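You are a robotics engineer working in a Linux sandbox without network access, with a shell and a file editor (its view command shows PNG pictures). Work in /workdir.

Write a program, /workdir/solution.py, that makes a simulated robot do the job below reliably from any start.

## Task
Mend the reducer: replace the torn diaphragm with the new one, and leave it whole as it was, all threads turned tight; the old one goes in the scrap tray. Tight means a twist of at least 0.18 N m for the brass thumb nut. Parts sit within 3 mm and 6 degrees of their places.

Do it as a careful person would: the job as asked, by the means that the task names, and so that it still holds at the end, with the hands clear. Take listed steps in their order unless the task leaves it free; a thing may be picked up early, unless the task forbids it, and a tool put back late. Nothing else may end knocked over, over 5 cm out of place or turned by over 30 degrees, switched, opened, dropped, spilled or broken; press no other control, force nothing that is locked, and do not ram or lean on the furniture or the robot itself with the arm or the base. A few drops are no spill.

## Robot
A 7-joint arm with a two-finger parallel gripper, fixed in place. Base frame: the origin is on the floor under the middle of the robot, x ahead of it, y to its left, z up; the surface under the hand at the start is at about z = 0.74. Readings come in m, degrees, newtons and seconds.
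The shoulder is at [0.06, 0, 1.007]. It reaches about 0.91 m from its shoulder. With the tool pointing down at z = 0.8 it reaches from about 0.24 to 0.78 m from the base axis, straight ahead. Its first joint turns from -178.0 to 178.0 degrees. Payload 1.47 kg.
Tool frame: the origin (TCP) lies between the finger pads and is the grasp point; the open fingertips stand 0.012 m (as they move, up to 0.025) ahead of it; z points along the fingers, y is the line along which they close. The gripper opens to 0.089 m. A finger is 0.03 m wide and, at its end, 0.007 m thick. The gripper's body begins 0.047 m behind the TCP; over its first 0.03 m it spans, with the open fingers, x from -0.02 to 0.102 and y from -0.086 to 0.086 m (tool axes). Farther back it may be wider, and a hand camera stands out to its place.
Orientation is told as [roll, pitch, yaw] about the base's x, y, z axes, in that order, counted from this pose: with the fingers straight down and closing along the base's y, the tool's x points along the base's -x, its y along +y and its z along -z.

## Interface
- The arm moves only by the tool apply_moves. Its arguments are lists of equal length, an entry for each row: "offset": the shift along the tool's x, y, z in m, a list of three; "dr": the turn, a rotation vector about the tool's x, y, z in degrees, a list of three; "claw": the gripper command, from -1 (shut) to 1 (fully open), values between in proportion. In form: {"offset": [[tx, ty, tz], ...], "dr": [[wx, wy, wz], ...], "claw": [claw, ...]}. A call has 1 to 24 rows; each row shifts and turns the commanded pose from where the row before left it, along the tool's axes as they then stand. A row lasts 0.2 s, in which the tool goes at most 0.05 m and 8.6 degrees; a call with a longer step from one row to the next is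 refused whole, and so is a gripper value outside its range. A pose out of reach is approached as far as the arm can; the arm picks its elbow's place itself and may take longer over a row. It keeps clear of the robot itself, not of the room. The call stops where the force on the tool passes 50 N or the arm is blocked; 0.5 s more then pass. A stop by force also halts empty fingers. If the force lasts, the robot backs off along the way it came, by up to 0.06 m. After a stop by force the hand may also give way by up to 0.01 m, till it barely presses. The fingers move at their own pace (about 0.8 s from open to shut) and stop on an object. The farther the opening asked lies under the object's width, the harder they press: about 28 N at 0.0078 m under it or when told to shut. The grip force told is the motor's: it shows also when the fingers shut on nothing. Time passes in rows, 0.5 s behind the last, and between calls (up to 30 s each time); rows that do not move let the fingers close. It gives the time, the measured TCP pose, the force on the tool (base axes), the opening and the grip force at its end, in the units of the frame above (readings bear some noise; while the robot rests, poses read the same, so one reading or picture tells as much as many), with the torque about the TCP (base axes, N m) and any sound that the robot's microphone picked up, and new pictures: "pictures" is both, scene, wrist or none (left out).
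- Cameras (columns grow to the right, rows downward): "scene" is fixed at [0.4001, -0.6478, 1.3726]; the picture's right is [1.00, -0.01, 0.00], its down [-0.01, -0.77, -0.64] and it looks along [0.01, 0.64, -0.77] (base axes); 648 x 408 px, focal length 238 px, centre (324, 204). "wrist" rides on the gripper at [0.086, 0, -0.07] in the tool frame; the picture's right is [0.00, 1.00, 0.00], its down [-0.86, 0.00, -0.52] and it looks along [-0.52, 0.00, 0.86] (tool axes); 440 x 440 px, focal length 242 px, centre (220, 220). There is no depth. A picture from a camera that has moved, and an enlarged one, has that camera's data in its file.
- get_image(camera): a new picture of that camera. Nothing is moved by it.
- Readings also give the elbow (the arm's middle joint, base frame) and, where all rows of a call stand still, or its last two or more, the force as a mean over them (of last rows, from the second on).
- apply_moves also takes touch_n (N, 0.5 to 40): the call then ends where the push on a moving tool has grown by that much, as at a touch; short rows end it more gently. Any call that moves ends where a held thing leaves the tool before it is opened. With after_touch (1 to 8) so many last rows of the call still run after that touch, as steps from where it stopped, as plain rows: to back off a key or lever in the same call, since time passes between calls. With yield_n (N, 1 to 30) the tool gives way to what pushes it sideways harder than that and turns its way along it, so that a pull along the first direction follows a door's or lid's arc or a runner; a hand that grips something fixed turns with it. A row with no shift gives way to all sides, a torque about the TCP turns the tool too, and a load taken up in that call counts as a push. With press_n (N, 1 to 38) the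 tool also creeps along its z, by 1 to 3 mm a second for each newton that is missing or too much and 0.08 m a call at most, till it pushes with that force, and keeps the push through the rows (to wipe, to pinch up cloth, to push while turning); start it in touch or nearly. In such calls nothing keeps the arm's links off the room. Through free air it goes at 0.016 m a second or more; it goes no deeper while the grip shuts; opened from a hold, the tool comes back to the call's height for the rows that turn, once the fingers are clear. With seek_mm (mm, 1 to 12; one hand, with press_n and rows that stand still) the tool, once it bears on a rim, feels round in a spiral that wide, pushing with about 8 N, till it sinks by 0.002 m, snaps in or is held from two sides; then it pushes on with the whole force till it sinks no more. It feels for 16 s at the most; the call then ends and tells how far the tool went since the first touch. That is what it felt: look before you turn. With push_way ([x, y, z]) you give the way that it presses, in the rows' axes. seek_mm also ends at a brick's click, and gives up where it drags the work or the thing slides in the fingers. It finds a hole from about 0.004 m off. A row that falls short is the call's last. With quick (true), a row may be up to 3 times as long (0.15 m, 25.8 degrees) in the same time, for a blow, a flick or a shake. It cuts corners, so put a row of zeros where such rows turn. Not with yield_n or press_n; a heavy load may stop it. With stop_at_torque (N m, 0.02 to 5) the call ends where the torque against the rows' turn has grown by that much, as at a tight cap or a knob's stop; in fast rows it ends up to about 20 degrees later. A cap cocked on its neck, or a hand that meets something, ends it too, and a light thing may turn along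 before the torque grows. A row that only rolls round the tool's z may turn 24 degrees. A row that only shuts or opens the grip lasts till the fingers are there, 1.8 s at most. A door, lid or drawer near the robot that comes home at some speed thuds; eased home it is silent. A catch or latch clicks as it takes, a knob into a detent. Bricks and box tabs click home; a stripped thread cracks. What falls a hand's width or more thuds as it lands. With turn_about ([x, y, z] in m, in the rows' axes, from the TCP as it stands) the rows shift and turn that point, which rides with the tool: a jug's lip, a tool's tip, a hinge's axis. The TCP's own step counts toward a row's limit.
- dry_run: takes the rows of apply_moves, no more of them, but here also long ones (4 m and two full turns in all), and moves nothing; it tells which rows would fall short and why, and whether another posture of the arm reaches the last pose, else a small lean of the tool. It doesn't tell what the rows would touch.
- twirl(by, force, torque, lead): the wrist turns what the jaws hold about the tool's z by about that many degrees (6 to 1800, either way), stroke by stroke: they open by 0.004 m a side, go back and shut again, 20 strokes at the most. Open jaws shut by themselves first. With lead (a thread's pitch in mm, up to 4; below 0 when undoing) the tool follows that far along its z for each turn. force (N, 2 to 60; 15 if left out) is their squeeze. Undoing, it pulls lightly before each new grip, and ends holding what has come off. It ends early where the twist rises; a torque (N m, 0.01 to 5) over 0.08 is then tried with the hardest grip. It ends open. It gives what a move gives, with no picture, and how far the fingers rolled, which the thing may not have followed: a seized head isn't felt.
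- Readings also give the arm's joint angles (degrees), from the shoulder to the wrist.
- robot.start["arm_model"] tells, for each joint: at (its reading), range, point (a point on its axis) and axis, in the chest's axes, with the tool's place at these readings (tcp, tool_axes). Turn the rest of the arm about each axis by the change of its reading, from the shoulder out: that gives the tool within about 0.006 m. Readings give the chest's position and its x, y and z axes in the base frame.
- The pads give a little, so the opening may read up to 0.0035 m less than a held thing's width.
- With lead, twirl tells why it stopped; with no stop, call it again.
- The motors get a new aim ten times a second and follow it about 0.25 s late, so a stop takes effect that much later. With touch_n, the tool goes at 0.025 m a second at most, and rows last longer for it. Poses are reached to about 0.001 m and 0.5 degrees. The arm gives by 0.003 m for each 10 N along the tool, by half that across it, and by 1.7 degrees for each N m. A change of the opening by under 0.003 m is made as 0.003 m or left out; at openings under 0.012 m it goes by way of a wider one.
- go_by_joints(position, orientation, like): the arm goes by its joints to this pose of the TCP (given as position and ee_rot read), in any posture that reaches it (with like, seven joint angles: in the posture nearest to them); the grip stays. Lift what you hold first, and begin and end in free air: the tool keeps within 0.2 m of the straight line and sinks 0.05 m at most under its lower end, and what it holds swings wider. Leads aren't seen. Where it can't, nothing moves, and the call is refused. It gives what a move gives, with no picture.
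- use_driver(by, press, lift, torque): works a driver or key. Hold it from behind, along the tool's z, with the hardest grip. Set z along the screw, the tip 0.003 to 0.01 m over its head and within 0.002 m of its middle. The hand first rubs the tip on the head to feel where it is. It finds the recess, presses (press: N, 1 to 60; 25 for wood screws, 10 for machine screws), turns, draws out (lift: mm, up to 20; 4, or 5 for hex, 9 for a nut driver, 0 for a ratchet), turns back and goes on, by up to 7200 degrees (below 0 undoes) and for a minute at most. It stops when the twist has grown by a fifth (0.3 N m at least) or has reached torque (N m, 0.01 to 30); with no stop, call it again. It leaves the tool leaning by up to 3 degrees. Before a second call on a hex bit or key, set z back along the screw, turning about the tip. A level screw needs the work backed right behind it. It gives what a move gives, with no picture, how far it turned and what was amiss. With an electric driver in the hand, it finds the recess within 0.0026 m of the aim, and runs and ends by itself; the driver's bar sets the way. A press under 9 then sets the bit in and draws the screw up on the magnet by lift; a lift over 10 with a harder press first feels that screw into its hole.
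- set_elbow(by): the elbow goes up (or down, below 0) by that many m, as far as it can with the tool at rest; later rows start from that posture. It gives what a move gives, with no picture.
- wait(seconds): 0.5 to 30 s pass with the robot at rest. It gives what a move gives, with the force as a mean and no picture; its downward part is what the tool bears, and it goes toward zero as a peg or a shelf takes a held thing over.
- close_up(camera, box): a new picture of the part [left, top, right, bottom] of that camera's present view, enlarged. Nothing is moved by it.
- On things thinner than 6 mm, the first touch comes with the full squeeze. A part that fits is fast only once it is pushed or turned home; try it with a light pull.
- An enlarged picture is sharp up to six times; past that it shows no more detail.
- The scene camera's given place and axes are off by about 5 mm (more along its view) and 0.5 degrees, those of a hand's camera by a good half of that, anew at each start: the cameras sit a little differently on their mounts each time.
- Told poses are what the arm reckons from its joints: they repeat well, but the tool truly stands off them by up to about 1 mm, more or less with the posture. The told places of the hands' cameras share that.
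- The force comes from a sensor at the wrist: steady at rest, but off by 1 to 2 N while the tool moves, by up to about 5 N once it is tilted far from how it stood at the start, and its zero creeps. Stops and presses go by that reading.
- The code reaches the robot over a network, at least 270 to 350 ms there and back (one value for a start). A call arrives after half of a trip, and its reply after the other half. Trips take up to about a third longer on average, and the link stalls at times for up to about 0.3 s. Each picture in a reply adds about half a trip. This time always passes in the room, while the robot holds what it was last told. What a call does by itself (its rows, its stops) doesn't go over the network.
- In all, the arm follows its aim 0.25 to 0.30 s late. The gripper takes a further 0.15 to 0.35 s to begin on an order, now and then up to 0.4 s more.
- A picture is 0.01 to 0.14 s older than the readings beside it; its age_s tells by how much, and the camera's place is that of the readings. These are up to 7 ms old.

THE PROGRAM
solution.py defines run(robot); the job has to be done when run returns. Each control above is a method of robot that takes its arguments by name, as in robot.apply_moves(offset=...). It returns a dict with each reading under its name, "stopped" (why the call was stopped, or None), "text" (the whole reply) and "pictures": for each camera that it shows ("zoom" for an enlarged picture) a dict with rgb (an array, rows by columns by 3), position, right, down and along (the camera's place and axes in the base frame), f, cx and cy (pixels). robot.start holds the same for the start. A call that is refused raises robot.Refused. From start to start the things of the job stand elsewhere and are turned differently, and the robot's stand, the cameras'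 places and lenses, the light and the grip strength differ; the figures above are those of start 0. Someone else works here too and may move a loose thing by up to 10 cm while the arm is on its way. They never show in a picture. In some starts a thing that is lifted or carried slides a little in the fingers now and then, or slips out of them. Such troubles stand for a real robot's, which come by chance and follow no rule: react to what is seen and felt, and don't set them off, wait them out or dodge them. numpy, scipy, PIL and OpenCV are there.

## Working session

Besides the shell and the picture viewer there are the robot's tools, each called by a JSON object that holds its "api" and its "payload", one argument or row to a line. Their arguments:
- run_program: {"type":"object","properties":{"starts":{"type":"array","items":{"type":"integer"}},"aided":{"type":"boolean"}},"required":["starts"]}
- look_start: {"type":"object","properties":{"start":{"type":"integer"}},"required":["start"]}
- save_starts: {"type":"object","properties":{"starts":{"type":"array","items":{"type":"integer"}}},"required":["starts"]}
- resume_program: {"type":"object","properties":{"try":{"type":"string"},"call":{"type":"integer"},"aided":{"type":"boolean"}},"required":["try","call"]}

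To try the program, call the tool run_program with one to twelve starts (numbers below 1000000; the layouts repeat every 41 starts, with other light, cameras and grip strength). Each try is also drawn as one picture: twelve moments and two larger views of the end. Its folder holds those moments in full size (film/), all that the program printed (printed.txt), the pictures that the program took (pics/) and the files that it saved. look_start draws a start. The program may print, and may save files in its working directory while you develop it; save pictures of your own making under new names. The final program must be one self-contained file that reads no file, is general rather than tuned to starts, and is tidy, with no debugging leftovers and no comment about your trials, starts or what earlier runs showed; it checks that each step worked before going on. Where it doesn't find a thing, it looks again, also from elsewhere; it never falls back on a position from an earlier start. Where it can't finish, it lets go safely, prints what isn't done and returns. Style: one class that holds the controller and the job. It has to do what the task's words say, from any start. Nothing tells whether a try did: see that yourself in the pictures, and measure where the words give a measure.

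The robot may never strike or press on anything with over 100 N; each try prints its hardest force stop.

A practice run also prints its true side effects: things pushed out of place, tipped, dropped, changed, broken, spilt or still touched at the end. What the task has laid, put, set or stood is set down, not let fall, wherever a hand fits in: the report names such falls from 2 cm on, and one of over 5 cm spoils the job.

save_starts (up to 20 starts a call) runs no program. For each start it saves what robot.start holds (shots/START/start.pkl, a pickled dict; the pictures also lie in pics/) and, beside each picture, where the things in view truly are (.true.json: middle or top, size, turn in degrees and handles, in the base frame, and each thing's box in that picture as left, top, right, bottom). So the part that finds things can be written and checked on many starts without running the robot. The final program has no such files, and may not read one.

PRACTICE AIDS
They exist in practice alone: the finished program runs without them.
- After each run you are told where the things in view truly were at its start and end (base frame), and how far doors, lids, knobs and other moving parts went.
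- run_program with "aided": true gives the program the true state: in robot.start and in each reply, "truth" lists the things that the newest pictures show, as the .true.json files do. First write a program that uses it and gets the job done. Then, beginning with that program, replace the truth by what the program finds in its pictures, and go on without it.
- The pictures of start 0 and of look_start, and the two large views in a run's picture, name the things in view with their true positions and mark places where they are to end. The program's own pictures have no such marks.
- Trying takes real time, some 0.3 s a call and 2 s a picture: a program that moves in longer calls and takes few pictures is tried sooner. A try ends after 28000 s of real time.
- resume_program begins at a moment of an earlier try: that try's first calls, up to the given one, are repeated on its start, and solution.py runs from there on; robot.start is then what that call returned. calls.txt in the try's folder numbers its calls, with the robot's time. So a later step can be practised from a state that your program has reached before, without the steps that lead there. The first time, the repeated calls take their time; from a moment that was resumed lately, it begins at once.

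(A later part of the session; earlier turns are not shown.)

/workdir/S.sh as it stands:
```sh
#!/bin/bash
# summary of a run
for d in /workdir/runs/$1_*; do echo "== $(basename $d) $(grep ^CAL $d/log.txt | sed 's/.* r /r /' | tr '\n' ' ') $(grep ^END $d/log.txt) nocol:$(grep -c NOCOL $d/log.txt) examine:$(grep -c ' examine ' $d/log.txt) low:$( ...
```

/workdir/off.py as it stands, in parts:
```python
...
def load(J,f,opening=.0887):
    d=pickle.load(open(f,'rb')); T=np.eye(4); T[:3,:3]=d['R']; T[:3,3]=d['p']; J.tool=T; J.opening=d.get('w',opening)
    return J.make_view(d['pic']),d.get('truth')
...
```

{"api": "run_program", "payload": {
  "starts": [1,3,7,9,14,20,23,30,33,37],
  "aided": true
}}

```text
start 1: the program ran to its end; ended at 946 s after 393 calls; force stops 0; side effects: none; picture: runs/041_start1/film.png
truly, at the start (base frame, m): diaphragm middle [0.741, 0.273, 0.751], turned -88.0 degrees; reducer cover middle [0.723, 0.1, 0.827], turned -90.0 degrees; brass thumb nut middle [0.77, 0.1, 0.817], turned -90.0 degrees; brass thumb nut middle [0.68, 0.152, 0.817], turned -90.0 degrees; brass thumb nut middle [0.68, 0.048, 0.817], turned -90.0 degrees; torn diaphragm middle [0.723, 0.1, 0.809], turned -90.0 degrees; scrap top [0.754, -0.096, 0.744], turned -72.0 degrees
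truly, at the end (base frame, m): diaphragm middle [0.741, 0.273, 0.751], turned -88.0 degrees; reducer cover middle [0.723, 0.1, 0.827], turned -90.0 degrees; brass thumb nut middle [0.526, 0.181, 0.752], turned -58.0 degrees; brass thumb nut middle [0.68, 0.152, 0.817], turned -90.0 degrees; brass thumb nut middle [0.68, 0.048, 0.817], turned -90.0 degrees; scrap top [0.754, -0.096, 0.744], turned -72.0 degrees; scrap tray middle [0.754, -0.096, 0.757], turned -72.0 degrees; reducer leaflet middle [1.045, 0.02, 0.873], turned -76.0 degrees
The diaphragm is replaced and the reducer is whole and tight.

start 3: the program ran to its end; ended at 908 s after 372 calls; force stops 0; side effects: none; picture: runs/041_start3/film.png
truly, at the start (base frame, m): diaphragm middle [0.741, 0.184, 0.751], turned 56.0 degrees; reducer cover middle [0.723, 0.0, 0.827], turned -90.0 degrees; brass thumb nut middle [0.77, 0.0, 0.817], turned -90.0 degrees; brass thumb nut middle [0.68, 0.052, 0.817], turned -90.0 degrees; brass thumb nut middle [0.68, -0.052, 0.817], turned -90.0 degrees; scrap top [0.811, -0.219, 0.744], turned -92.0 degrees
truly, at the end (base frame, m): diaphragm middle [0.741, 0.184, 0.751], turned 56.0 degrees; reducer cover middle [0.723, 0.0, 0.827], turned -90.0 degrees; brass thumb nut middle [0.543, 0.12, 0.752], turned -31.0 degrees; brass thumb nut middle [0.68, 0.052, 0.817], turned -90.0 degrees; brass thumb nut middle [0.68, -0.052, 0.817], turned -90.0 degrees; scrap top [0.811, -0.219, 0.744], turned -92.0 degrees; scrap tray middle [0.811, -0.219, 0.757], turned -92.0 degrees; reducer leaflet middle [1.055, -0.088, 0.873], turned -80.0 degrees
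The diaphragm is replaced and the reducer is whole and tight.

start 7: the program ran to its end; ended at 800 s after 336 calls; force stops 0; side effects: none; picture: runs/041_start7/film.png
truly, at the start (base frame, m): diaphragm middle [0.534, 0.355, 0.751], turned 121.0 degrees; reducer cover middle [0.673, 0.2, 0.827], turned -90.0 degrees; brass thumb nut middle [0.72, 0.2, 0.817], turned -90.0 degrees; brass thumb nut middle [0.63, 0.252, 0.817], turned -90.0 degrees; brass thumb nut middle [0.63, 0.148, 0.817], turned -90.0 degrees; torn diaphragm middle [0.673, 0.2, 0.809], turned -90.0 degrees; scrap top [0.708, -0.026, 0.744], turned -89.0 degrees
truly, at the end (base frame, m): diaphragm middle [0.534, 0.355, 0.751], turned 121.0 degrees; reducer cover middle [0.673, 0.2, 0.827], turned -90.0 degrees; brass thumb nut middle [0.709, 0.161, 0.763], turned -162.0 degrees; brass thumb nut middle [0.63, 0.252, 0.817], turned -90.0 degrees; brass thumb nut middle [0.63, 0.148, 0.817], turned -90.0 degrees; torn diaphragm middle [0.673, 0.2, 0.809], turned -90.0 degrees; scrap top [0.708, -0.026, 0.744], turned -89.0 degrees; scrap tray middle [0.708, -0.026, 0.757], turned -89.0 degrees; reducer leaflet middle [0.978, 0.275, 0.873], turned -82.0 degrees
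Trying again: something is in the way of the far thumb nut.
Trying again: something is in the way of the far thumb nut.
Trying again: something is in the way of the far thumb nut.
Trying again: something is in the way of the far thumb nut.
Trying again: something is in the way of the far thumb nut.
Trying again: something is in the way of the far thumb nut.
Trying again: something is in the way of the far thumb nut.
Trying again: something is in the way of the far thumb nut.
Trying again: something is in the way of the far thumb nut.
Stopped: something is in the way of the far thumb nut. Not done: take off the far thumb nut, lose the far thumb nut, take off the far thumb nut.

start 9: the program ran to its end; ended at 870 s after 369 calls; force stops 0; side effects: none; picture: runs/041_start9/film.png
truly, at the start (base frame, m): diaphragm middle [0.637, 0.327, 0.751], turned -1.0 degrees; reducer cover middle [0.673, 0.15, 0.827], turned -90.0 degrees; brass thumb nut middle [0.72, 0.15, 0.817], turned -90.0 degrees; brass thumb nut middle [0.63, 0.202, 0.817], turned -90.0 degrees; brass thumb nut middle [0.63, 0.098, 0.817], turned -90.0 degrees; torn diaphragm middle [0.673, 0.15, 0.809], turned -90.0 degrees; scrap top [0.74, -0.065, 0.744], turned -100.0 degrees; nozzle set box middle [0.415, -0.49, 0.757], turned 3.0 degrees
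truly, at the end (base frame, m): diaphragm middle [0.637, 0.327, 0.751], turned -1.0 degrees; reducer cover middle [0.673, 0.15, 0.827], turned -90.0 degrees; brass thumb nut middle [0.529, -0.007, 0.752], turned 164.0 degrees; brass thumb nut middle [0.63, 0.202, 0.817], turned -90.0 degrees; brass thumb nut middle [0.63, 0.098, 0.817], turned -90.0 degrees; scrap top [0.74, -0.065, 0.744], turned -100.0 degrees; scrap tray middle [0.74, -0.065, 0.757], turned -100.0 degrees; reducer leaflet middle [1.019, 0.073, 0.873], turned -95.0 degrees; temperature sensor middle [0.64, 0.534, 0.765], turned -90.0 degrees
Trying again: the far thumb nut slipped out of the fingers.
Trying again: the arm was stopped on its way.
Trying again: the arm was stopped on its way.
The diaphragm is replaced and the reducer is whole and tight.

start 14: the program ran to its end; ended at 882 s after 387 calls; force stops 0; side effects: none; picture: runs/041_start14/film.png
truly, at the start (base frame, m): diaphragm middle [0.553, 0.171, 0.751], turned -81.0 degrees; reducer cover middle [0.673, 0.0, 0.827], turned -90.0 degrees; brass thumb nut middle [0.72, 0.0, 0.817], turned -90.0 degrees; brass thumb nut middle [0.63, 0.052, 0.817], turned -90.0 degrees; brass thumb nut middle [0.63, -0.052, 0.817], turned -90.0 degrees; torn diaphragm middle [0.673, 0.0, 0.809], turned -90.0 degrees; scrap top [0.696, -0.203, 0.744], turned -96.0 degrees
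truly, at the end (base frame, m): diaphragm middle [0.553, 0.171, 0.751], turned -81.0 degrees; reducer cover middle [0.673, 0.0, 0.827], turned -90.0 degrees; brass thumb nut middle [0.55, -0.169, 0.752], turned 83.0 degrees; brass thumb nut middle [0.63, 0.052, 0.817], turned -90.0 degrees; brass thumb nut middle [0.63, -0.052, 0.817], turned -90.0 degrees; scrap top [0.693, -0.231, 0.744], turned -95.0 degrees; scrap tray middle [0.693, -0.231, 0.757], turned -95.0 degrees; reducer leaflet middle [1.013, -0.056, 0.873], turned -109.0 degrees; temperature sensor middle [0.64, 0.384, 0.765], turned -90.0 degrees
Trying again: the far thumb nut lay against the scrap tray.
Trying again: something is in the way of the far thumb nut.
The diaphragm is replaced and the reducer is whole and tight.

start 20: the program ran to its end; ended at 883 s after 363 calls; force stops 0; side effects: none; picture: runs/041_start20/film.png
truly, at the start (base frame, m): diaphragm middle [0.79, 0.251, 0.751], turned -42.0 degrees; reducer cover middle [0.723, 0.0, 0.827], turned -90.0 degrees; brass thumb nut middle [0.77, 0.0, 0.817], turned -90.0 degrees; brass thumb nut middle [0.68, 0.052, 0.817], turned -90.0 degrees; brass thumb nut middle [0.68, -0.052, 0.817], turned -90.0 degrees; scrap top [0.704, -0.192, 0.744], turned -84.0 degrees
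truly, at the end (base frame, m): diaphragm middle [0.79, 0.251, 0.751], turned -42.0 degrees; reducer cover middle [0.723, 0.0, 0.827], turned -90.0 degrees; brass thumb nut middle [0.546, 0.12, 0.752], turned -93.0 degrees; brass thumb nut middle [0.68, 0.052, 0.817], turned -90.0 degrees; brass thumb nut middle [0.68, -0.052, 0.817], turned -90.0 degrees; scrap top [0.704, -0.192, 0.744], turned -84.0 degrees; scrap tray middle [0.704, -0.192, 0.757], turned -84.0 degrees; reducer leaflet middle [1.036, -0.018, 0.873], turned -92.0 degrees; temperature sensor middle [0.69, 0.384, 0.765], turned -90.0 degrees
The diaphragm is replaced and the reducer is whole and tight.

start 23: the program ran to its end; ended at 1314 s after 541 calls; force stops 0; side effects: none; picture: runs/041_start23/film.png
truly, at the start (base frame, m): diaphragm middle [0.635, 0.263, 0.751], turned -52.0 degrees; reducer cover middle [0.723, 0.05, 0.827], turned -90.0 degrees; brass thumb nut middle [0.77, 0.05, 0.817], turned -90.0 degrees; brass thumb nut middle [0.68, 0.102, 0.817], turned -90.0 degrees; brass thumb nut middle [0.68, -0.002, 0.817], turned -90.0 degrees; torn diaphragm middle [0.723, 0.05, 0.809], turned -90.0 degrees; scrap top [0.706, -0.158, 0.744], turned -84.0 degrees; scrap tray middle [0.706, -0.158, 0.757], turned -84.0 degrees
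truly, at the end (base frame, m): diaphragm middle [0.635, 0.263, 0.751], turned -52.0 degrees; reducer cover middle [0.723, 0.05, 0.827], turned -90.0 degrees; brass thumb nut middle [0.942, 0.006, 0.753], turned -10.0 degrees; brass thumb nut middle [0.68, 0.102, 0.817], turned -90.0 degrees; brass thumb nut middle [0.68, -0.002, 0.817], turned -90.0 degrees; torn diaphragm middle [0.723, 0.05, 0.809], turned -90.0 degrees; scrap top [0.708, -0.189, 0.744], turned -83.0 degrees; scrap tray middle [0.708, -0.189, 0.757], turned -83.0 degrees; reducer leaflet middle [1.067, 0.025, 0.873], turned -103.0 degrees; temperature sensor middle [0.69, 0.434, 0.765], turned -90.0 degrees
Trying again: the far thumb nut lay against the scrap tray.
Trying again: the far thumb nut was not found.
Stopped: GIVEUP the far thumb nut was not found. Not done: take off the far thumb nut, lose the far thumb nut, take off the far thumb nut.

start 30: the program ran to its end; ended at 945 s after 390 calls; force stops 0; side effects: none; picture: runs/041_start30/film.png
truly, at the start (base frame, m): diaphragm middle [0.728, 0.187, 0.751], turned 75.0 degrees; reducer cover middle [0.723, 0.0, 0.827], turned -90.0 degrees; brass thumb nut middle [0.77, 0.0, 0.817], turned -90.0 degrees; brass thumb nut middle [0.68, 0.052, 0.817], turned -90.0 degrees; brass thumb nut middle [0.68, -0.052, 0.817], turned -90.0 degrees; torn diaphragm middle [0.723, 0.0, 0.809], turned -90.0 degrees; scrap top [0.782, -0.224, 0.744], turned -92.0 degrees; temperature sensor middle [0.69, 0.384, 0.765], turned -90.0 degrees
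truly, at the end (base frame, m): diaphragm middle [0.728, 0.187, 0.751], turned 75.0 degrees; reducer cover middle [0.723, 0.0, 0.827], turned -90.0 degrees; brass thumb nut middle [0.544, 0.12, 0.752], turned 152.0 degrees; brass thumb nut middle [0.68, 0.052, 0.817], turned -90.0 degrees; brass thumb nut middle [0.68, -0.052, 0.817], turned -90.0 degrees; scrap top [0.783, -0.268, 0.744], turned -93.0 degrees; scrap tray middle [0.783, -0.268, 0.757], turned -93.0 degrees; reducer leaflet middle [1.032, 0.024, 0.873], turned -83.0 degrees
Trying again: the far thumb nut lay against the scrap tray.
The diaphragm is replaced and the reducer is whole and tight.

start 33: the program ran to its end; ended at 1265 s after 543 calls; force stops 0; side effects: none; picture: runs/041_start33/film.png
truly, at the start (base frame, m): diaphragm middle [0.464, 0.173, 0.751], turned 120.0 degrees; reducer cover middle [0.723, 0.2, 0.827], turned -90.0 degrees; brass thumb nut middle [0.77, 0.2, 0.817], turned -90.0 degrees; brass thumb nut middle [0.68, 0.252, 0.817], turned -90.0 degrees; brass thumb nut middle [0.68, 0.148, 0.817], turned -90.0 degrees; scrap top [0.765, 0.012, 0.744], turned -86.0 degrees
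truly, at the end (base frame, m): diaphragm middle [0.543, 0.161, 0.751], turned 123.0 degrees; reducer cover middle [0.723, 0.2, 0.827], turned -90.0 degrees; brass thumb nut middle [0.757, 0.295, 0.753], turned -18.0 degrees; brass thumb nut middle [0.68, 0.252, 0.817], turned -90.0 degrees; brass thumb nut middle [0.68, 0.148, 0.817], turned -90.0 degrees; scrap top [0.765, 0.012, 0.744], turned -86.0 degrees; scrap tray middle [0.765, 0.012, 0.757], turned -86.0 degrees; reducer leaflet middle [1.087, 0.109, 0.873], turned -81.0 degrees
Trying again: something is in the way of the far thumb nut.
Trying again: something is in the way of the far thumb nut.
Trying again: something is in the way of the far thumb nut.
Trying again: something is in the way of the far thumb nut.
Trying again: something is in the way of the far thumb nut.
Trying again: something is in the way of the far thumb nut.
Trying again: something is in the way of the far thumb nut.
Trying again: something is in the way of the far thumb nut.
Trying again: something is in the way of the far thumb nut.
Stopped: something is in the way of the far thumb nut. Not done: take off the far thumb nut.

start 37: the program ran to its end; ended at 892 s after 374 calls; force stops 0; side effects: none; picture: runs/041_start37/film.png
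truly, at the start (base frame, m): diaphragm middle [0.385, -0.574, 0.751], turned -9.0 degrees; reducer cover middle [0.2, -0.673, 0.827], turned -180.0 degrees; brass thumb nut middle [0.2, -0.72, 0.817], turned -180.0 degrees; brass thumb nut middle [0.252, -0.63, 0.817], turned -180.0 degrees; brass thumb nut middle [0.148, -0.63, 0.817], turned -180.0 degrees; scrap top [-0.003, -0.681, 0.744], turned -177.0 degrees; nozzle set box middle [-0.44, -0.415, 0.757], turned -87.0 degrees
truly, at the end (base frame, m): diaphragm middle [0.385, -0.574, 0.751], turned -9.0 degrees; reducer cover middle [0.2, -0.673, 0.827], turned 180.0 degrees; brass thumb nut middle [0.28, -0.474, 0.752], turned -169.0 degrees; brass thumb nut middle [0.252, -0.63, 0.817], turned -180.0 degrees; brass thumb nut middle [0.148, -0.63, 0.817], turned -180.0 degrees; scrap top [-0.003, -0.681, 0.744], turned -177.0 degrees; scrap tray middle [-0.003, -0.681, 0.757], turned -177.0 degrees; reducer leaflet middle [0.184, -0.991, 0.873], turned 168.0 degrees
The diaphragm is replaced and the reducer is whole and tight.
```

```bash
cd /workdir; ./S.sh 041 | grep -v "in the way" | cut -c1-130; cat L.sh; cat mp.py
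```

```text
== 041_start1 r 0.658  END t 946.1 nocol:0 examine:19 low:
SLIP c159 far at [51.0, 39.4, 73.8]  ttilt 0 z[0.805, 0.83] w 0.0
SLIP c246 far at [-173.8, 81.1, 29.7]  w 0.0
SLIP c355 far at [74.7, -42.6, 50.8]  ttilt 0 z[0.75, 0.775] w 0.0
== 041_start14 r 0.601  END t 881.7 nocol:0 examine:11 low:F72 F73 
SLIP c113 far at [34.9, -96.3, 54.9]  ttilt 0 z[0.74, 0.765] w 0.0
SETBACK the far lay against the scrap tray call 139
SLIP c184 far at [-43.1, -115.9, 44.6]  ttilt 90 z[0.735, 0.771] w 0.0
SLIP c268 far at [43.7, -62.6, 67.4]  ttilt 0 z[0.805, 0.83] w 0.0
== 041_start20 r 0.650  END t 883.0 nocol:0 examine:8 low:
SLIP c159 far at [42.2, 71.8, 54.2]  ttilt 180 z[0.74, 0.765] w 0.0
SLIP c243 far at [-165.5, 119.7, 30.1]  ttilt 180 z[0.74, 0.765] w 0.0
SLIP c309 far at [44.0, 68.7, 67.5]  ttilt 0 z[0.805, 0.83] w 0.0
== 041_start23 r 0.652  END t 1314.3 nocol:6 examine:82 low:F57 F58 
SLIP c162 far at [-36.9, -113.5, 44.4]  ttilt 90 z[0.736, 0.77] w 0.0
SETBACK the far lay against the scrap tray call 188
SLIP c273 far at [52.2, -32.9, 75.0]  ttilt 0 z[0.805, 0.83] w 0.0
SETBACK the far was not found call 412
SETBACK GIVEUP the far was not found call 540
== 041_start3 r 0.650  END t 907.5 nocol:0 examine:7 low:F54 F55 
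SLIP c157 far at [42.2, 72.1, 55.6]  ttilt 0 z[0.805, 0.83] w 0.0
DROP held
SLIP c295 far at [45.2, -57.7, 68.2]  w 0.0
== 041_start30 r 0.650  END t 944.7 nocol:1 examine:10 low:
SLIP c160 far at [42.6, 72.5, 55.7]  ttilt 0 z[0.805, 0.83] w 0.0
DROP ends call 175
SLIP c223 far at [-164.8, 119.8, 30.0]  w 0.0
SLIP c309 far at [43.5, -69.5, 61.8]  ttilt 0 z[0.805, 0.83] w 0.0
SETBACK the far lay against the scrap tray call 342
== 041_start33 r 0.680  END t 1265.3 nocol:1 examine:33 low:
SLIP c172 far at [-54.4, 110.1, 33.0]  w 0.0
SLIP c238 far at [-32.6, 111.9, 51.8]  ttilt 0 z[0.805, 0.83] w 0.0
SLIP c306 far at [-8.2, 113.9, 55.8]  ttilt 0 z[0.805, 0.83] w 0.0
== 041_start37 r 0.675  END t 891.5 nocol:0 examine:8 low:
SLIP c166 far at [44.2, 77.4, 55.1]  ttilt 180 z[0.74, 0.765] w 0.0
SLIP c251 far at [24.3, 115.3, 54.6]  ttilt 180 z[0.74, 0.765] w 0.0
SLIP c340 far at [-171.5, 82.3, 29.7]  ttilt 90 z[0.738, 0.768] w 0.0
== 041_start7 r 0.632  END t 799.8 nocol:0 examine:12 low:
SLIP c121 far at [66.6, -21.4, 77.9]  ttilt 90 z[0.747, 0.779] w 0.0
SLIP c178 far at [71.5, -37.8, 68.1]  ttilt 90 z[0.748, 0.778] w 0.0
== 041_start9 r 0.619  END t 870.2 nocol:0 examine:11 low:
SLIP c118 far at [-13.4, -116.9, 44.8]  ttilt 0 z[0.805, 0.83] w 0.0
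SLIP c139 far at [-117.2, -148.7, 33.4]  ttilt 90 z[0.737, 0.768] w 0.0
SETBACK the arm was stopped on its way call 153
SLIP c213 far at [-42.6, 104.5, 50.7]  ttilt 0 z[0.805, 0.83] w 0.0
DROP ends call 228
SETBACK the arm was stopped on its way call 252
SLIP c314 far at [45.4, 64.2, 69.0]  ttilt 0 z[0.805, 0.83] w 0.0
#!/bin/bash
# L.sh rundir from to : log lines between call numbers
awk -v a=$2 -v b=$3 '/^  M[0-9]/{n=substr($1,2)+0} n>=a && n<=b' /workdir/runs/$1/log.txt | sed 's/ cpu[0-9.]*//; s/ttilt 0 //; s/STOP stopped in row \([0-9]*\): the force on.*/TOUCH\1/; s/STOP stopped in row \([0-9]*\): the torque.*/TORQ\1/; s/, /,/g; s/^  //; s/\([^0-9]\)0\./\1./g' | cut -c1-${4:-170}
import sys,cv2,glob,numpy as np
d='runs/'+sys.argv[1]; sz=int(sys.argv[2]); n=int(sys.argv[3]); ims=[]
for a in sys.argv[4:]:
    f=glob.glob(f'{d}/pics/{int(a):03d}_*.png')[0]
    im=cv2.resize(cv2.imread(f),(sz,sz),interpolation=cv2.INTER_AREA); cv2.putText(im,a,(3,15),0,0.55,(0,0,255),2); ims.append(im)
while len(ims)%n: ims.append(np.zeros_like(ims[0]))
cv2.imwrite('pics/a.png',np.vstack([np.hstack(ims[i:i+n]) for i in range(0,len(ims),n)]))
```

View /workdir/runs/041_start7/film.png

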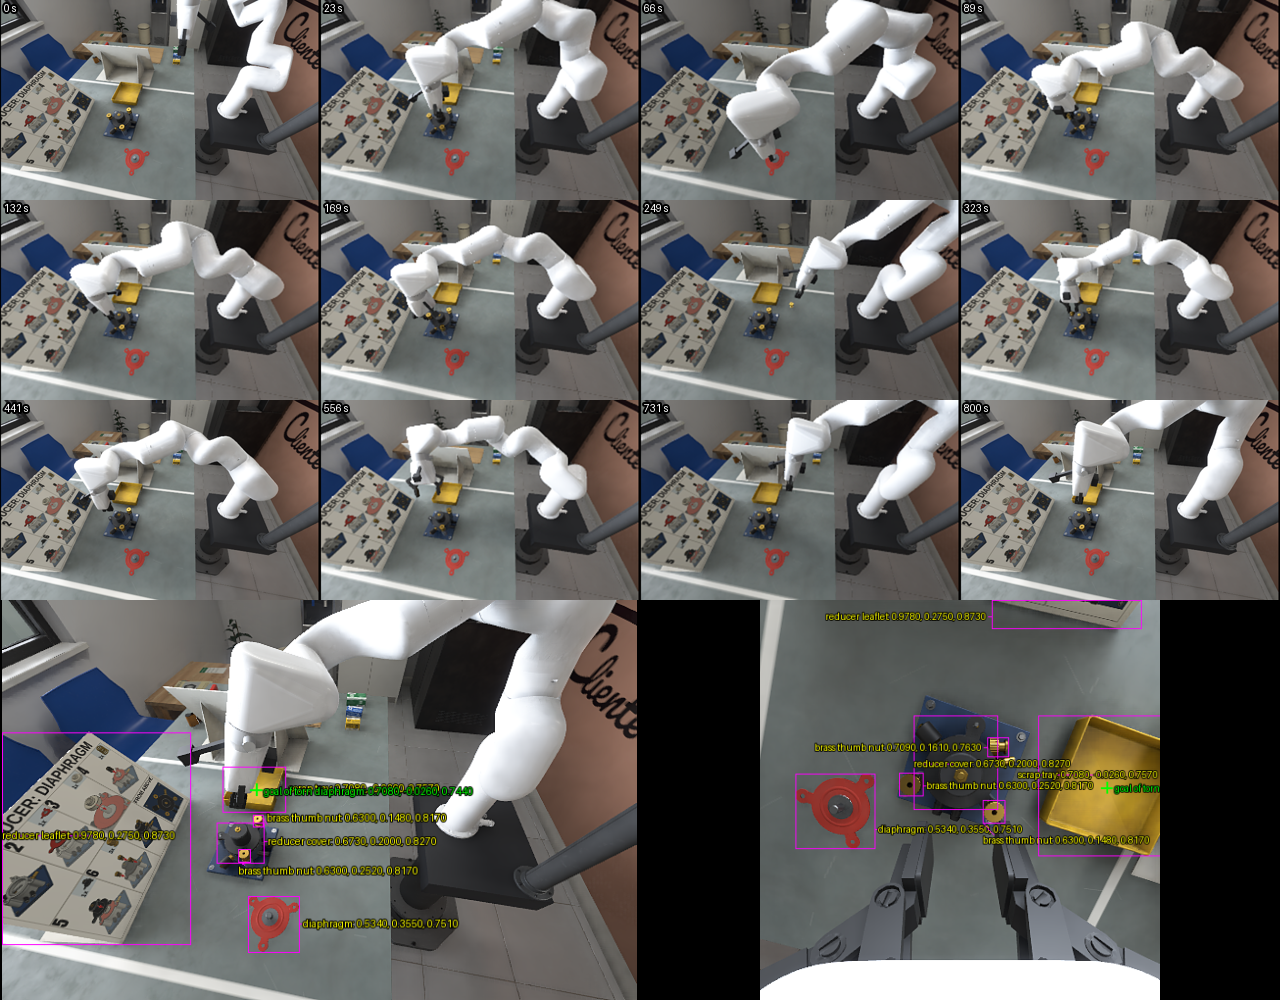

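```bash
cd /workdir && ./L.sh 041_start30 308 390 150 | grep -v "^F"
```

```text
M308 t745 lose_load<check_load p[.7526,-.0695,.8364] r[.0,4.7,176.0] F[-.7,-.2,-.5] Mz.00 w.0000 g22 j[20,-18,6]  
SLIP c309 far thumb nut at [43.5,-69.5,61.8] ERR [74.6,-12.4,-3.1] z[.805,.83] w .0
M310 t748 lose_load<lose_load p[.7526,-.0695,.8364] r[.0,4.7,176.0] F[-.6,-.2,-.4] Mz.00 w.0000 g21 j[20,-18,6]  
M311 t750 lose_load<lose_load p[.7526,-.0695,.8364] r[.0,4.7,176.0] F[-.7,-.1,-.4] Mz.00 w.0101 g0 j[20,-18,6]  
SETBACK the far thumb nut slipped out of the fingers
STEP remove far thumb nut call 311 t 749.5
M312 t751 travel<choose_place p[.7532,-.0693,.892] r[.0,4.9,176.0] F[-.8,-.2,-.2] Mz.00 w.0101 g0 j[20,-16,5]  
M313 t754 travel<choose_place p[.5418,.1182,.9482] r[-.1,10.0,-166.2] F[-.4,-.1,-.1] Mz.00 w.0887 g0 j[37,0,0]  
M315 t756 travel<locate p[.5418,.1187,.9885] r[-.1,10.1,-166.2] F[-.6,-.6,-.2] Mz.00 w.0887 g0 j[36,3,-2]  
M316 t758 take_posture<travel p[.5425,.1187,.9889] r[-.1,10.0,-166.2] F[-.8,.2,-.4] Mz-.01 w.0887 g0 j[0,0,0]  
M317 t761 travel<locate p[.7158,-.0667,.9738] r[.0,19.9,174.4] F[-.8,-.2,-.2] Mz.01 w.0887 g0 j[-8,4,-3]  
NOCOLOUR far thumb nut
M321 t772 travel<examine p[.7345,-.1132,.8948] r[.1,20.2,170.4] F[-1.0,-.2,-.6] Mz.02 w.0887 g0 j[-8,7,-4]  
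M323 t774 travel<examine p[.6132,-.1084,.8955] r[.0,20.2,170.4] F[-1.0,-.3,-.7] Mz.02 w.0887 g0 j[-10,5,-5]  
M325 t781 travel<approach p[.7823,-.1047,.8949] r[-.1,37.9,97.1] F[-.9,-.6,-.6] Mz.09 w.0352 g0 j[-36,-6,85]  
M326 t785 travel<approach p[.7812,-.1045,.8127] r[.1,37.9,97.2] F[-1.0,-.8,-.4] Mz.10 w.0352 g0 j[-35,-6,89]  
M327 t787 travel<find_tray p[.7814,-.1047,.8953] r[.1,37.8,97.2] F[-1.2,-.8,-1.3] Mz.11 w.0352 g0 j[-35,-6,85]  
M328 t789 travel<find_tray p[.7814,-.1045,.936] r[.0,37.8,97.1] F[-.9,-1.0,-.6] Mz.10 w.0352 g0 j[-35,-6,83]  
M329 t791 take_posture<travel p[.7818,-.1042,.936] r[-.2,37.8,96.9] F[-1.1,-1.1,-.8] Mz.10 w.0352 g0 j[-72,30,72]  
M330 t794 travel<find_tray p[.7471,-.2141,1.0035] r[.0,19.9,162.9] F[-1.1,-1.0,-.9] Mz.07 w.0352 g0 j[-49,38,-17]  
M332 t797 travel<slide_tray p[.7477,-.2134,1.044] r[.1,20.0,162.8] F[-.9,-.5,-.9] Mz.03 w.0213 g0 j[-49,37,-15]  
M333 t799 take_posture<travel p[.7477,-.2132,1.0445] r[-.1,19.9,162.6] F[-.8,-.5,-.8] Mz.03 w.0213 g0 j[0,0,0]  
M334 t801 travel<slide_tray p[.7387,-.1547,.8933] r[.1,5.1,176.8] F[-.2,.0,.6] Mz.00 w.0213 g0 j[2,-1,-9]  
M335 t805 travel<slide_tray p[.7364,-.1547,.8149] r[.1,5.0,176.7] F[-.5,-.3,-.2] Mz.01 w.0213 g0 j[2,-1,-9]  
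M336 t807 reach_down<slide_tray p[.7376,-.1549,.7862] r[.1,5.0,176.7] F[-.7,-.5,-.5] Mz.01 w.0213 g0 j[2,-1,-9]  
M337 t809 slide_tray<make_room p[.7369,-.1554,.7864] r[.0,5.0,176.8] F[-.6,.0,-.3] Mz.04 w.0029 g25 j[2,-1,-9]  
M338 t812 slide_tray<make_room p[.7364,-.1813,.7864] r[.1,5.0,176.8] F[-.3,.2,-.5] Mz.10 w.0032 g25 j[2,0,-11]  
M339 t814 slide_tray<make_room p[.7364,-.1811,.7865] r[.1,4.9,176.7] F[-.5,-.1,-.6] Mz.01 w.0120 g0 j[2,0,-11]  
M340 t816 travel<find_tray p[.7359,-.1806,.8921] r[.1,4.9,176.7] F[-1.1,-.6,-1.0] Mz.01 w.0120 g0 j[2,0,-11]  
M341 t818 travel<find_tray p[.7504,-.2284,1.0038] r[.2,20.1,161.7] F[-.6,-.6,-1.0] Mz.04 w.0120 g0 j[-1,0,0]  
SETBACK the far thumb nut lay against the scrap tray call 342
M343 t822 travel<choose_place p[.5408,.1182,.9476] r[.2,10.3,-165.9] F[-.4,-.2,-.4] Mz.00 w.0887 g0 j[13,0,0]  
M345 t826 travel<locate p[.7585,-.1116,.9723] r[-.5,19.5,170.7] F[-1.0,-.4,-.4] Mz.02 w.0887 g0 j[1,0,0]  
M348 t832 travel<examine p[.734,-.1128,.8959] r[.4,20.3,170.6] F[-.7,-.7,.1] Mz.05 w.0887 g0 j[1,-1,1]  
M350 t834 travel<examine p[.7122,-.239,.8943] r[-.3,20.3,170.5] F[-.9,-.5,-.9] Mz.04 w.0887 g0 j[5,2,-13]  
M352 t841 travel<approach p[.7738,-.1206,.8921] r[.0,7.6,-173.3] F[-.3,.3,-.6] Mz.01 w.0352 g0 j[6,-3,-15]  
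M353 t845 travel<approach p[.7753,-.1202,.8098] r[-.1,7.6,-173.3] F[-.7,-.3,-.3] Mz.01 w.0352 g0 j[6,-3,-15]  
M354 t848 reach_down<pick p[.7756,-.119,.7686] r[-.1,7.6,-173.3] F[-.8,-.3,-.4] Mz.01 w.0352 g0 j[6,-3,-15]  
M355 t850 grip<grip p[.7755,-.1191,.769] r[-.1,7.6,-173.3] F[-.9,-.1,-.2] Mz.01 w.0253 g28 j[6,-3,-15]  
M356 t864 carry<carry p[.61,-.0181,.8234] r[.2,7.1,128.1] F[-.9,-.6,-1.3] Mz.01 w.0253 g28 j[-8,-3,54]  
M357 t872 carry<carry p[.5448,.1209,.7839] r[.0,7.1,104.0] F[-.7,-.5,-1.1] Mz.01 w.0253 g28 j[-10,-5,96]  
M358 t873 carry<carry p[.5441,.1225,.782] r[.1,7.1,104.0] F[-1.0,-.4,-1.0] Mz.02 w.0253 g28 j[-10,-5,97]  
M360 t875 set_down<park p[.5447,.1208,.7749] r[-.1,5.2,103.7] F[-1.2,-.5,-1.0] Mz.01 w.0253 g28 j[-9,-2,94]  
M361 t878 set_down<park p[.5448,.1205,.7693] r[.0,5.2,103.9] F[-.7,-.5,-.4] Mz.01 w.0253 g28 j[-8,-2,94] TOUCH9
M362 t879 release<set_down p[.5447,.1205,.7693] r[.0,5.2,103.9] F[-.6,-.4,-.4] Mz.01 w.0352 g0 j[-8,-2,94]  
M363 t882 travel<locate p[.5443,.1209,.8939] r[-.1,5.2,103.9] F[-.6,-.5,-.7] Mz.01 w.0352 g0 j[-9,-4,94]  
M364 t885 travel<locate p[.5134,.0936,.9728] r[-.1,19.9,-168.2] F[-.7,-.5,-.6] Mz.02 w.0887 g0 j[-14,-6,4]  
M367 t890 travel<examine p[.5053,.1111,.8947] r[.3,20.1,-166.4] F[-.8,-.5,-.5] Mz.02 w.0887 g0 j[-13,-5,4]  
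M369 t892 travel<examine p[.5372,-.0163,.8951] r[-.2,19.7,-166.0] F[-.9,-.2,-.9] Mz.00 w.0887 g0 j[-26,10,-26]  
M371 t898 travel<approach p[.545,.1329,.8961] r[.3,-32.1,-76.1] F[-1.0,-.9,-.8] Mz.11 w.0352 g0 j[-17,-29,-60]  
M372 t902 travel<approach p[.5441,.1326,.8127] r[.3,-32.1,-76.2] F[-1.3,-.9,-.8] Mz.11 w.0352 g0 j[-16,-31,-55]  
M373 t905 reach_down<pick p[.544,.1322,.7704] r[.3,-32.1,-76.2] F[-1.1,-1.0,-.9] Mz.10 w.0352 g0 j[-18,-30,-53]  
M374 t907 grip<grip p[.544,.1321,.7703] r[.3,-32.1,-76.2] F[-1.1,-1.0,-.8] Mz.11 w.0253 g28 j[-18,-30,-53]  
M375 t914 carry<carry p[.5284,.1157,.8048] r[-.3,55.9,-166.2] F[-.7,-.1,-1.6] Mz.01 w.0249 g28 j[50,14,-38]  
M376 t916 carry<carry p[.5284,.1154,.7847] r[-.3,55.9,-166.2] F[-.6,-.2,-1.6] Mz.02 w.0249 g29 j[47,11,-38]  
M378 t918 set_down<park p[.5273,.1162,.776] r[.8,57.4,-165.2] F[-.8,-.1,-1.7] Mz-.02 w.0249 g28 j[44,8,-39]  
M379 t921 set_down<park p[.5272,.1163,.7706] r[.8,57.5,-165.2] F[-.7,-.3,-.4] Mz.00 w.0249 g28 j[43,8,-39] TOUCH9
M380 t922 release<set_down p[.5272,.1164,.7706] r[.8,57.5,-165.2] F[-.8,.0,-.9] Mz-.02 w.0352 g0 j[43,8,-39]  
M381 t925 travel<measure p[.5269,.1158,.8918] r[.8,57.6,-165.2] F[-.6,-.3,-1.2] Mz.02 w.0352 g0 j[66,19,-28]  
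M382 t927 travel<measure p[.5272,.1168,.9332] r[.7,57.7,-165.4] F[-.5,-.4,-1.0] Mz.04 w.0887 g0 j[95,15,-17]  
M383 t930 take_posture<travel p[.5273,.1169,.9331] r[.7,57.6,-165.6] F[-.7,-.4,-1.3] Mz.03 w.0887 g0 j[22,1,0]  
M384 t932 travel<measure p[.5016,.1094,.8956] r[.0,20.3,-165.6] F[-.9,-.5,-.9] Mz.02 w.0887 g0 j[-24,-8,5]  
M386 t935 travel<approach p[.5423,.1192,.8925] r[.0,4.9,-166.4] F[-.6,-.1,-.8] Mz-.01 w.0352 g0 j[-25,4,-3]  
M387 t940 travel<approach p[.5418,.1185,.7965] r[.0,4.9,-166.4] F[-.8,-.2,-.5] Mz.01 w.0352 g0 j[-21,12,-9]  
M389 t943 travel<withdraw p[.5425,.1194,.8935] r[.0,5.0,-166.4] F[-.6,-.2,-.8] Mz.00 w.0352 g0 j[-23,4,-2]  
M390 t945 travel<withdraw p[.6732,-.0004,.9827] r[-.1,19.7,-180.0] F[-.6,-.1,-.9] Mz.01 w.0352 g0 j[-31,12,-8]  
END t 944.7
```

```bash
cd /workdir && cat > trk.py <<'EOF'
import sys,glob,pickle,numpy as np
last=None
for f in sorted(glob.glob('runs/%s/F*.pkl'%sys.argv[1])):
    d=pickle.load(open(f,'rb'))
    for t in d['truth'] or []:
        if t['name'] in sys.argv[2:]:
            c=t.get('centre') or t.get('top'); v=(tuple(np.round(c[:2],3)),round(t['yaw']))
            if v!=last: print(f[-8:],d['who'],t['name'],v)
            last=v
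EOF
python3 trk.py 041_start30 "scrap tray" scrap; grep -nE "^(F(2[4-9]|[3-7][0-9]) |SLIP|STEP)" runs/041_start30/log.txt | cut -c1-60 | tr '\n' ';' | cut -c1-3500
```

```text
F003.pkl calibrate scrap ((np.float64(0.782), np.float64(-0.224)), -92)
F086.pkl examine scrap ((np.float64(0.784), np.float64(-0.241)), -94)
F090.pkl examine scrap ((np.float64(0.783), np.float64(-0.268)), -93)
35:STEP find new diaphragm call 24 t 39.5;41:F24 resolve diaphragm sh 0.72 p[740.5, 184.4, 739.2] tilt;42:F25 settle diaphragm sh 0.70 p[740.5, 184.4, 739.1] tilt ;45:STEP remove far thumb nut call 33 t 63.1;49:F26 measure nut sh 0.94 p[770.0, 0.1, 803.4] tilt 0.0 ERR;52:F27 measure nut sh 0.89 p[770.1, -0.0, 804.7] tilt 0.3 ER;53:F28 settle nut sh 0.90 p[770.0, -0.0, 804.8] tilt 0.0 ERR;149:F29 check_grip nut sh 0.96 p[545.3, 120.7, 753.5] tilt 2;150:F30 check_grip nut sh 0.59 p[540.2, 119.3, 748.8] tilt 1;151:F31 check_grip nut sh 0.61 p[538.2, 118.9, 745.8] tilt 1;152:F32 check_grip nut sh 0.54 p[533.4, 119.1, 743.5] tilt 2;158:F33 measure nut sh 0.99 p[545.6, 119.5, 730.3] tilt 0.0 ;161:F34 measure nut sh 0.90 p[545.2, 119.8, 739.9] tilt 1.7 ;162:F35 settle nut sh 0.90 p[545.9, 119.8, 739.9] tilt 0.0 E;163:STEP lose far thumb nut call 146 t 353.1;166:F36 measure nut sh 0.95 p[545.3, 119.6, 730.2] tilt 0.0 ;169:F37 measure nut sh 0.92 p[545.1, 119.7, 739.4] tilt 1.6 ;170:F38 settle nut sh 0.92 p[545.7, 119.7, 739.4] tilt 0.0 E;178:SLIP c160 far thumb nut at [42.6, 72.5, 55.7] ERR [74.0,;182:STEP remove far thumb nut call 162 t 394.4;186:F39 examine nut sh 0.59 p[862.6, 196.0, 743.6] tilt 90.5;189:F40 resolve nut sh 0.60 p[860.4, 192.9, 751.9] tilt 88.3;190:F41 resolve nut sh 0.76 p[860.5, 192.9, 752.0] tilt 88.6;199:F42 check_grip nut sh 0.96 p[539.1, 102.2, 765.6] tilt 8;200:F43 check_grip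 nut sh 0.78 p[537.3, 103.0, 761.6] tilt 8;201:F44 check_grip nut sh 0.60 p[538.9, 102.3, 757.3] tilt 8;202:F45 check_grip nut sh 0.51 p[539.1, 102.2, 752.9] tilt 8;208:F46 examine nut sh 0.56 p[543.1, 100.8, 745.2] tilt 90.1;211:F47 resolve nut sh 0.59 p[543.3, 100.8, 752.1] tilt 89.0;212:F48 resolve nut sh 0.78 p[543.2, 100.9, 751.9] tilt 89.6;219:F49 check_grip nut sh 0.79 p[545.8, 119.5, 754.0] tilt 0;220:F50 check_grip nut sh 0.81 p[549.1, 120.5, 750.0] tilt 6;221:F51 check_grip nut sh 0.80 p[549.1, 120.4, 746.7] tilt 3;222:F52 check_grip nut sh 0.72 p[549.5, 120.6, 743.6] tilt 3;230:F53 measure nut sh 0.96 p[545.0, 119.9, 730.4] tilt 0.0 ;233:F54 measure nut sh 0.91 p[544.9, 120.2, 740.3] tilt 1.6 ;234:F55 settle nut sh 0.88 p[545.4, 120.1, 740.2] tilt 0.0 E;235:STEP lose far thumb nut call 209 t 505.9;238:F56 measure nut sh 0.94 p[544.7, 120.0, 730.7] tilt 0.0 ;241:F57 measure nut sh 0.90 p[544.5, 120.1, 739.7] tilt 1.5 ;242:F58 settle nut sh 0.89 p[545.1, 120.2, 739.7] tilt 0.0 E;250:SLIP c223 far thumb nut at [-164.8, 119.8, 30.0]  w 0.0;254:STEP remove far thumb nut call 225 t 538.0;258:F59 examine nut sh 1.00 p[612.0, 68.7, 720.6] tilt 16.9 ;261:F60 resolve nut sh 0.60 p[606.7, 70.1, 725.9] tilt 14.0 ;262:F61 resolve nut sh 0.82 p[606.9, 75.4, 764.9] tilt 179.2;269:F62 check_grip nut sh 0.91 p[535.4, -111.6, 781.6] tilt ;270:F63 check_grip nut sh 0.90 p[535.8, -111.9, 776.6] tilt ;271:F64 check_grip nut sh 0.89 p[536.3, -112.3, 773.6] tilt ;272:F65 check_grip nut sh 0.73 p[536.9, -112.9, 770.7] tilt ;280:F66 examine nut sh 1.00 p[553.0, -127.0, 720.4] tilt 0.2;283:F67 resolve nut sh 0.61 p[550.6, -131.6, 726.2] tilt 13.;284:F68 resolve nut sh 0.88 p[552.8, -126.8, 764.8] tilt 179;293:F69 check_grip nut sh 0.99 p[531.4, -107.8, 775.2] tilt ;294:F70 check_grip nut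 sh 0.96 p[532.2, -108.4, 771.5] tilt ;295:F71 check_grip nut sh 0.79 p[532.8, -108.5, 768.7] tilt ;296:F72 check_grip nut sh 0.77 p[533.0, -109.3, 763.1] tilt ;304:F73 examine nut sh 0.56 p[530.7, -105.6, 745.8] tilt 91.;307:F74 resolve nut sh 0.45 p[530.7, -105.6, 752.8] tilt 90
```

```bash
cd /workdir && ./L.sh 041_start33 308 420 150 | grep -E "resolve|reach_down|SETBACK|settle"; ls runs/041_start33/pics | tail -5; python3 - <<'EOF'
import cv2
im=cv2.imread('/workdir/runs/041_start33/film.png'); cv2.imwrite('/workdir/pics/b.png',cv2.resize(im[600:,760:1160],None,fx=2,fy=2))
EOF
```

```text
SETBACK the far thumb nut slipped out of the fingers
F80 resolve nut sh .30 p[761.0,294.5,740.2] tilt 16.6 ERR [.4,-.2,-.8] ttilt 90 z[.736,.77]
F81 resolve nut sh .52 p[760.5,297.9,739.8] tilt 19.9 ERR [.1,.8,-1.4] ttilt 90 z[.736,.77]
F83 resolve nut sh .53 p[679.9,250.1,802.6] tilt 1.9 ERR [-.6,-1.3,-1.9] z[.805,.83]
F84 resolve nut sh .85 p[679.9,250.3,804.3] tilt 1.5 ERR [-.6,-1.3,-.2] z[.805,.83]
F85 settle nut sh .84 p[679.9,251.0,804.6] tilt .0 ERR [-.4,-1.0,.1] z[.805,.83]
F88 resolve nut sh .52 p[679.7,250.3,802.6] tilt 1.6 ERR [-.7,-1.2,-1.9] z[.805,.83]
F89 resolve nut sh .84 p[680.0,250.4,804.3] tilt 1.4 ERR [-.5,-1.1,-.2] z[.805,.83]
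F90 settle nut sh .80 p[680.0,251.0,804.4] tilt .0 ERR [-.4,-.9,-.1] z[.805,.83]
F94 resolve nut sh .55 p[760.5,306.0,750.5] tilt 86.7 ERR [-.7,-.7,-1.8] ttilt 90 z[.736,.77]
F95 resolve nut sh .80 p[760.6,306.2,751.1] tilt 88.4 ERR [-.5,-.5,-1.5] ttilt 90 z[.736,.77]
M346 t827 reach_down<pick p[.7535,.2873,.8104] r[.2,32.3,-108.0] F[.3,-.6,.3] Mz.04 w.0356 g0 j[32,0,-61] TOUCH3
M347 t828 reach_down<pick p[.7543,.2871,.8114] r[.2,32.4,-108.0] F[.5,-.8,-.3] Mz.07 w.0356 g0 j[32,0,-61]  
SETBACK something is in the way of the far thumb nut call 347
F97 resolve nut sh .54 p[760.4,306.1,751.3] tilt 87.2 ERR [-.7,-.5,-1.1] ttilt 90 z[.736,.77]
F98 resolve nut sh .79 p[760.5,306.3,751.8] tilt 88.3 ERR [-.6,-.4,-.9] ttilt 90 z[.736,.77]
M360 t858 reach_down<pick p[.7554,.2866,.8097] r[-.4,32.0,-108.2] F[.1,-.2,.8] Mz.02 w.0356 g0 j[37,-6,-58] TOUCH3
M361 t859 reach_down<pick p[.7549,.2867,.8112] r[-.4,32.2,-108.2] F[.7,-.7,-.2] Mz.07 w.0356 g0 j[37,-6,-58]  
SETBACK something is in the way of the far thumb nut call 361
F100 resolve nut sh .59 p[760.5,306.4,751.0] tilt 87.6 ERR [-.5,-.4,-1.5] ttilt 90 z[.736,.77]
F101 resolve nut sh .80 p[760.6,306.5,751.2] tilt 88.9 ERR [-.4,-.2,-1.6] ttilt 90 z[.736,.77]
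M376 t891 reach_down<pick p[.755,.288,.8085] r[.2,31.8,-108.7] F[.4,-.3,-.1] Mz.04 w.0347 g0 j[42,-14,-53] TOUCH3
M377 t892 reach_down<pick p[.7551,.2879,.8101] r[.2,32.0,-108.7] F[.3,-.5,-.4] Mz.04 w.0347 g0 j[42,-14,-53]  
SETBACK something is in the way of the far thumb nut call 377
F103 resolve nut sh .56 p[760.3,306.3,751.0] tilt 87.1 ERR [-.7,-.4,-1.4] ttilt 90 z[.736,.77]
F104 resolve nut sh .78 p[760.3,306.6,751.6] tilt 88.4 ERR [-.6,-.1,-1.0] ttilt 90 z[.736,.77]
M392 t926 reach_down<pick p[.754,.2872,.8099] r[.3,32.0,-108.3] F[.4,-.2,.6] Mz.05 w.0353 g0 j[43,-15,-53] TOUCH3
M393 t927 reach_down<pick p[.7532,.2874,.8112] r[.3,32.1,-108.3] F[.7,-.3,.3] Mz.06 w.0353 g0 j[43,-15,-53]  
SETBACK something is in the way of the far thumb nut call 393
F106 resolve nut sh .59 p[760.4,306.0,750.7] tilt 87.6 ERR [-.8,-.7,-1.8] ttilt 90 z[.736,.77]
F107 resolve nut sh .78 p[760.5,306.0,750.9] tilt 88.4 ERR [-.6,-.6,-1.7] ttilt 90 z[.736,.77]
M408 t959 reach_down<pick p[.7544,.288,.8085] r[-.2,31.9,-108.4] F[.5,.4,.3] Mz.03 w.0356 g0 j[42,-15,-53] TOUCH3
M409 t960 reach_down<pick p[.7544,.2881,.8092] r[-.2,32.0,-108.4] F[.8,.0,-.2] Mz.06 w.0356 g0 j[43,-15,-53]  
SETBACK something is in the way of the far thumb nut call 409
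F109 resolve nut sh .56 p[760.3,306.1,750.8] tilt 87.2 ERR [-.8,-.5,-1.6] ttilt 90 z[.736,.77]
F110 resolve nut sh .81 p[760.4,306.3,751.3] tilt 88.3 ERR [-.7,-.3,-1.4] ttilt 90 z[.736,.77]
588_zoom.png
590_zoom.json
590_zoom.png
592_zoom.json
592_zoom.png
```

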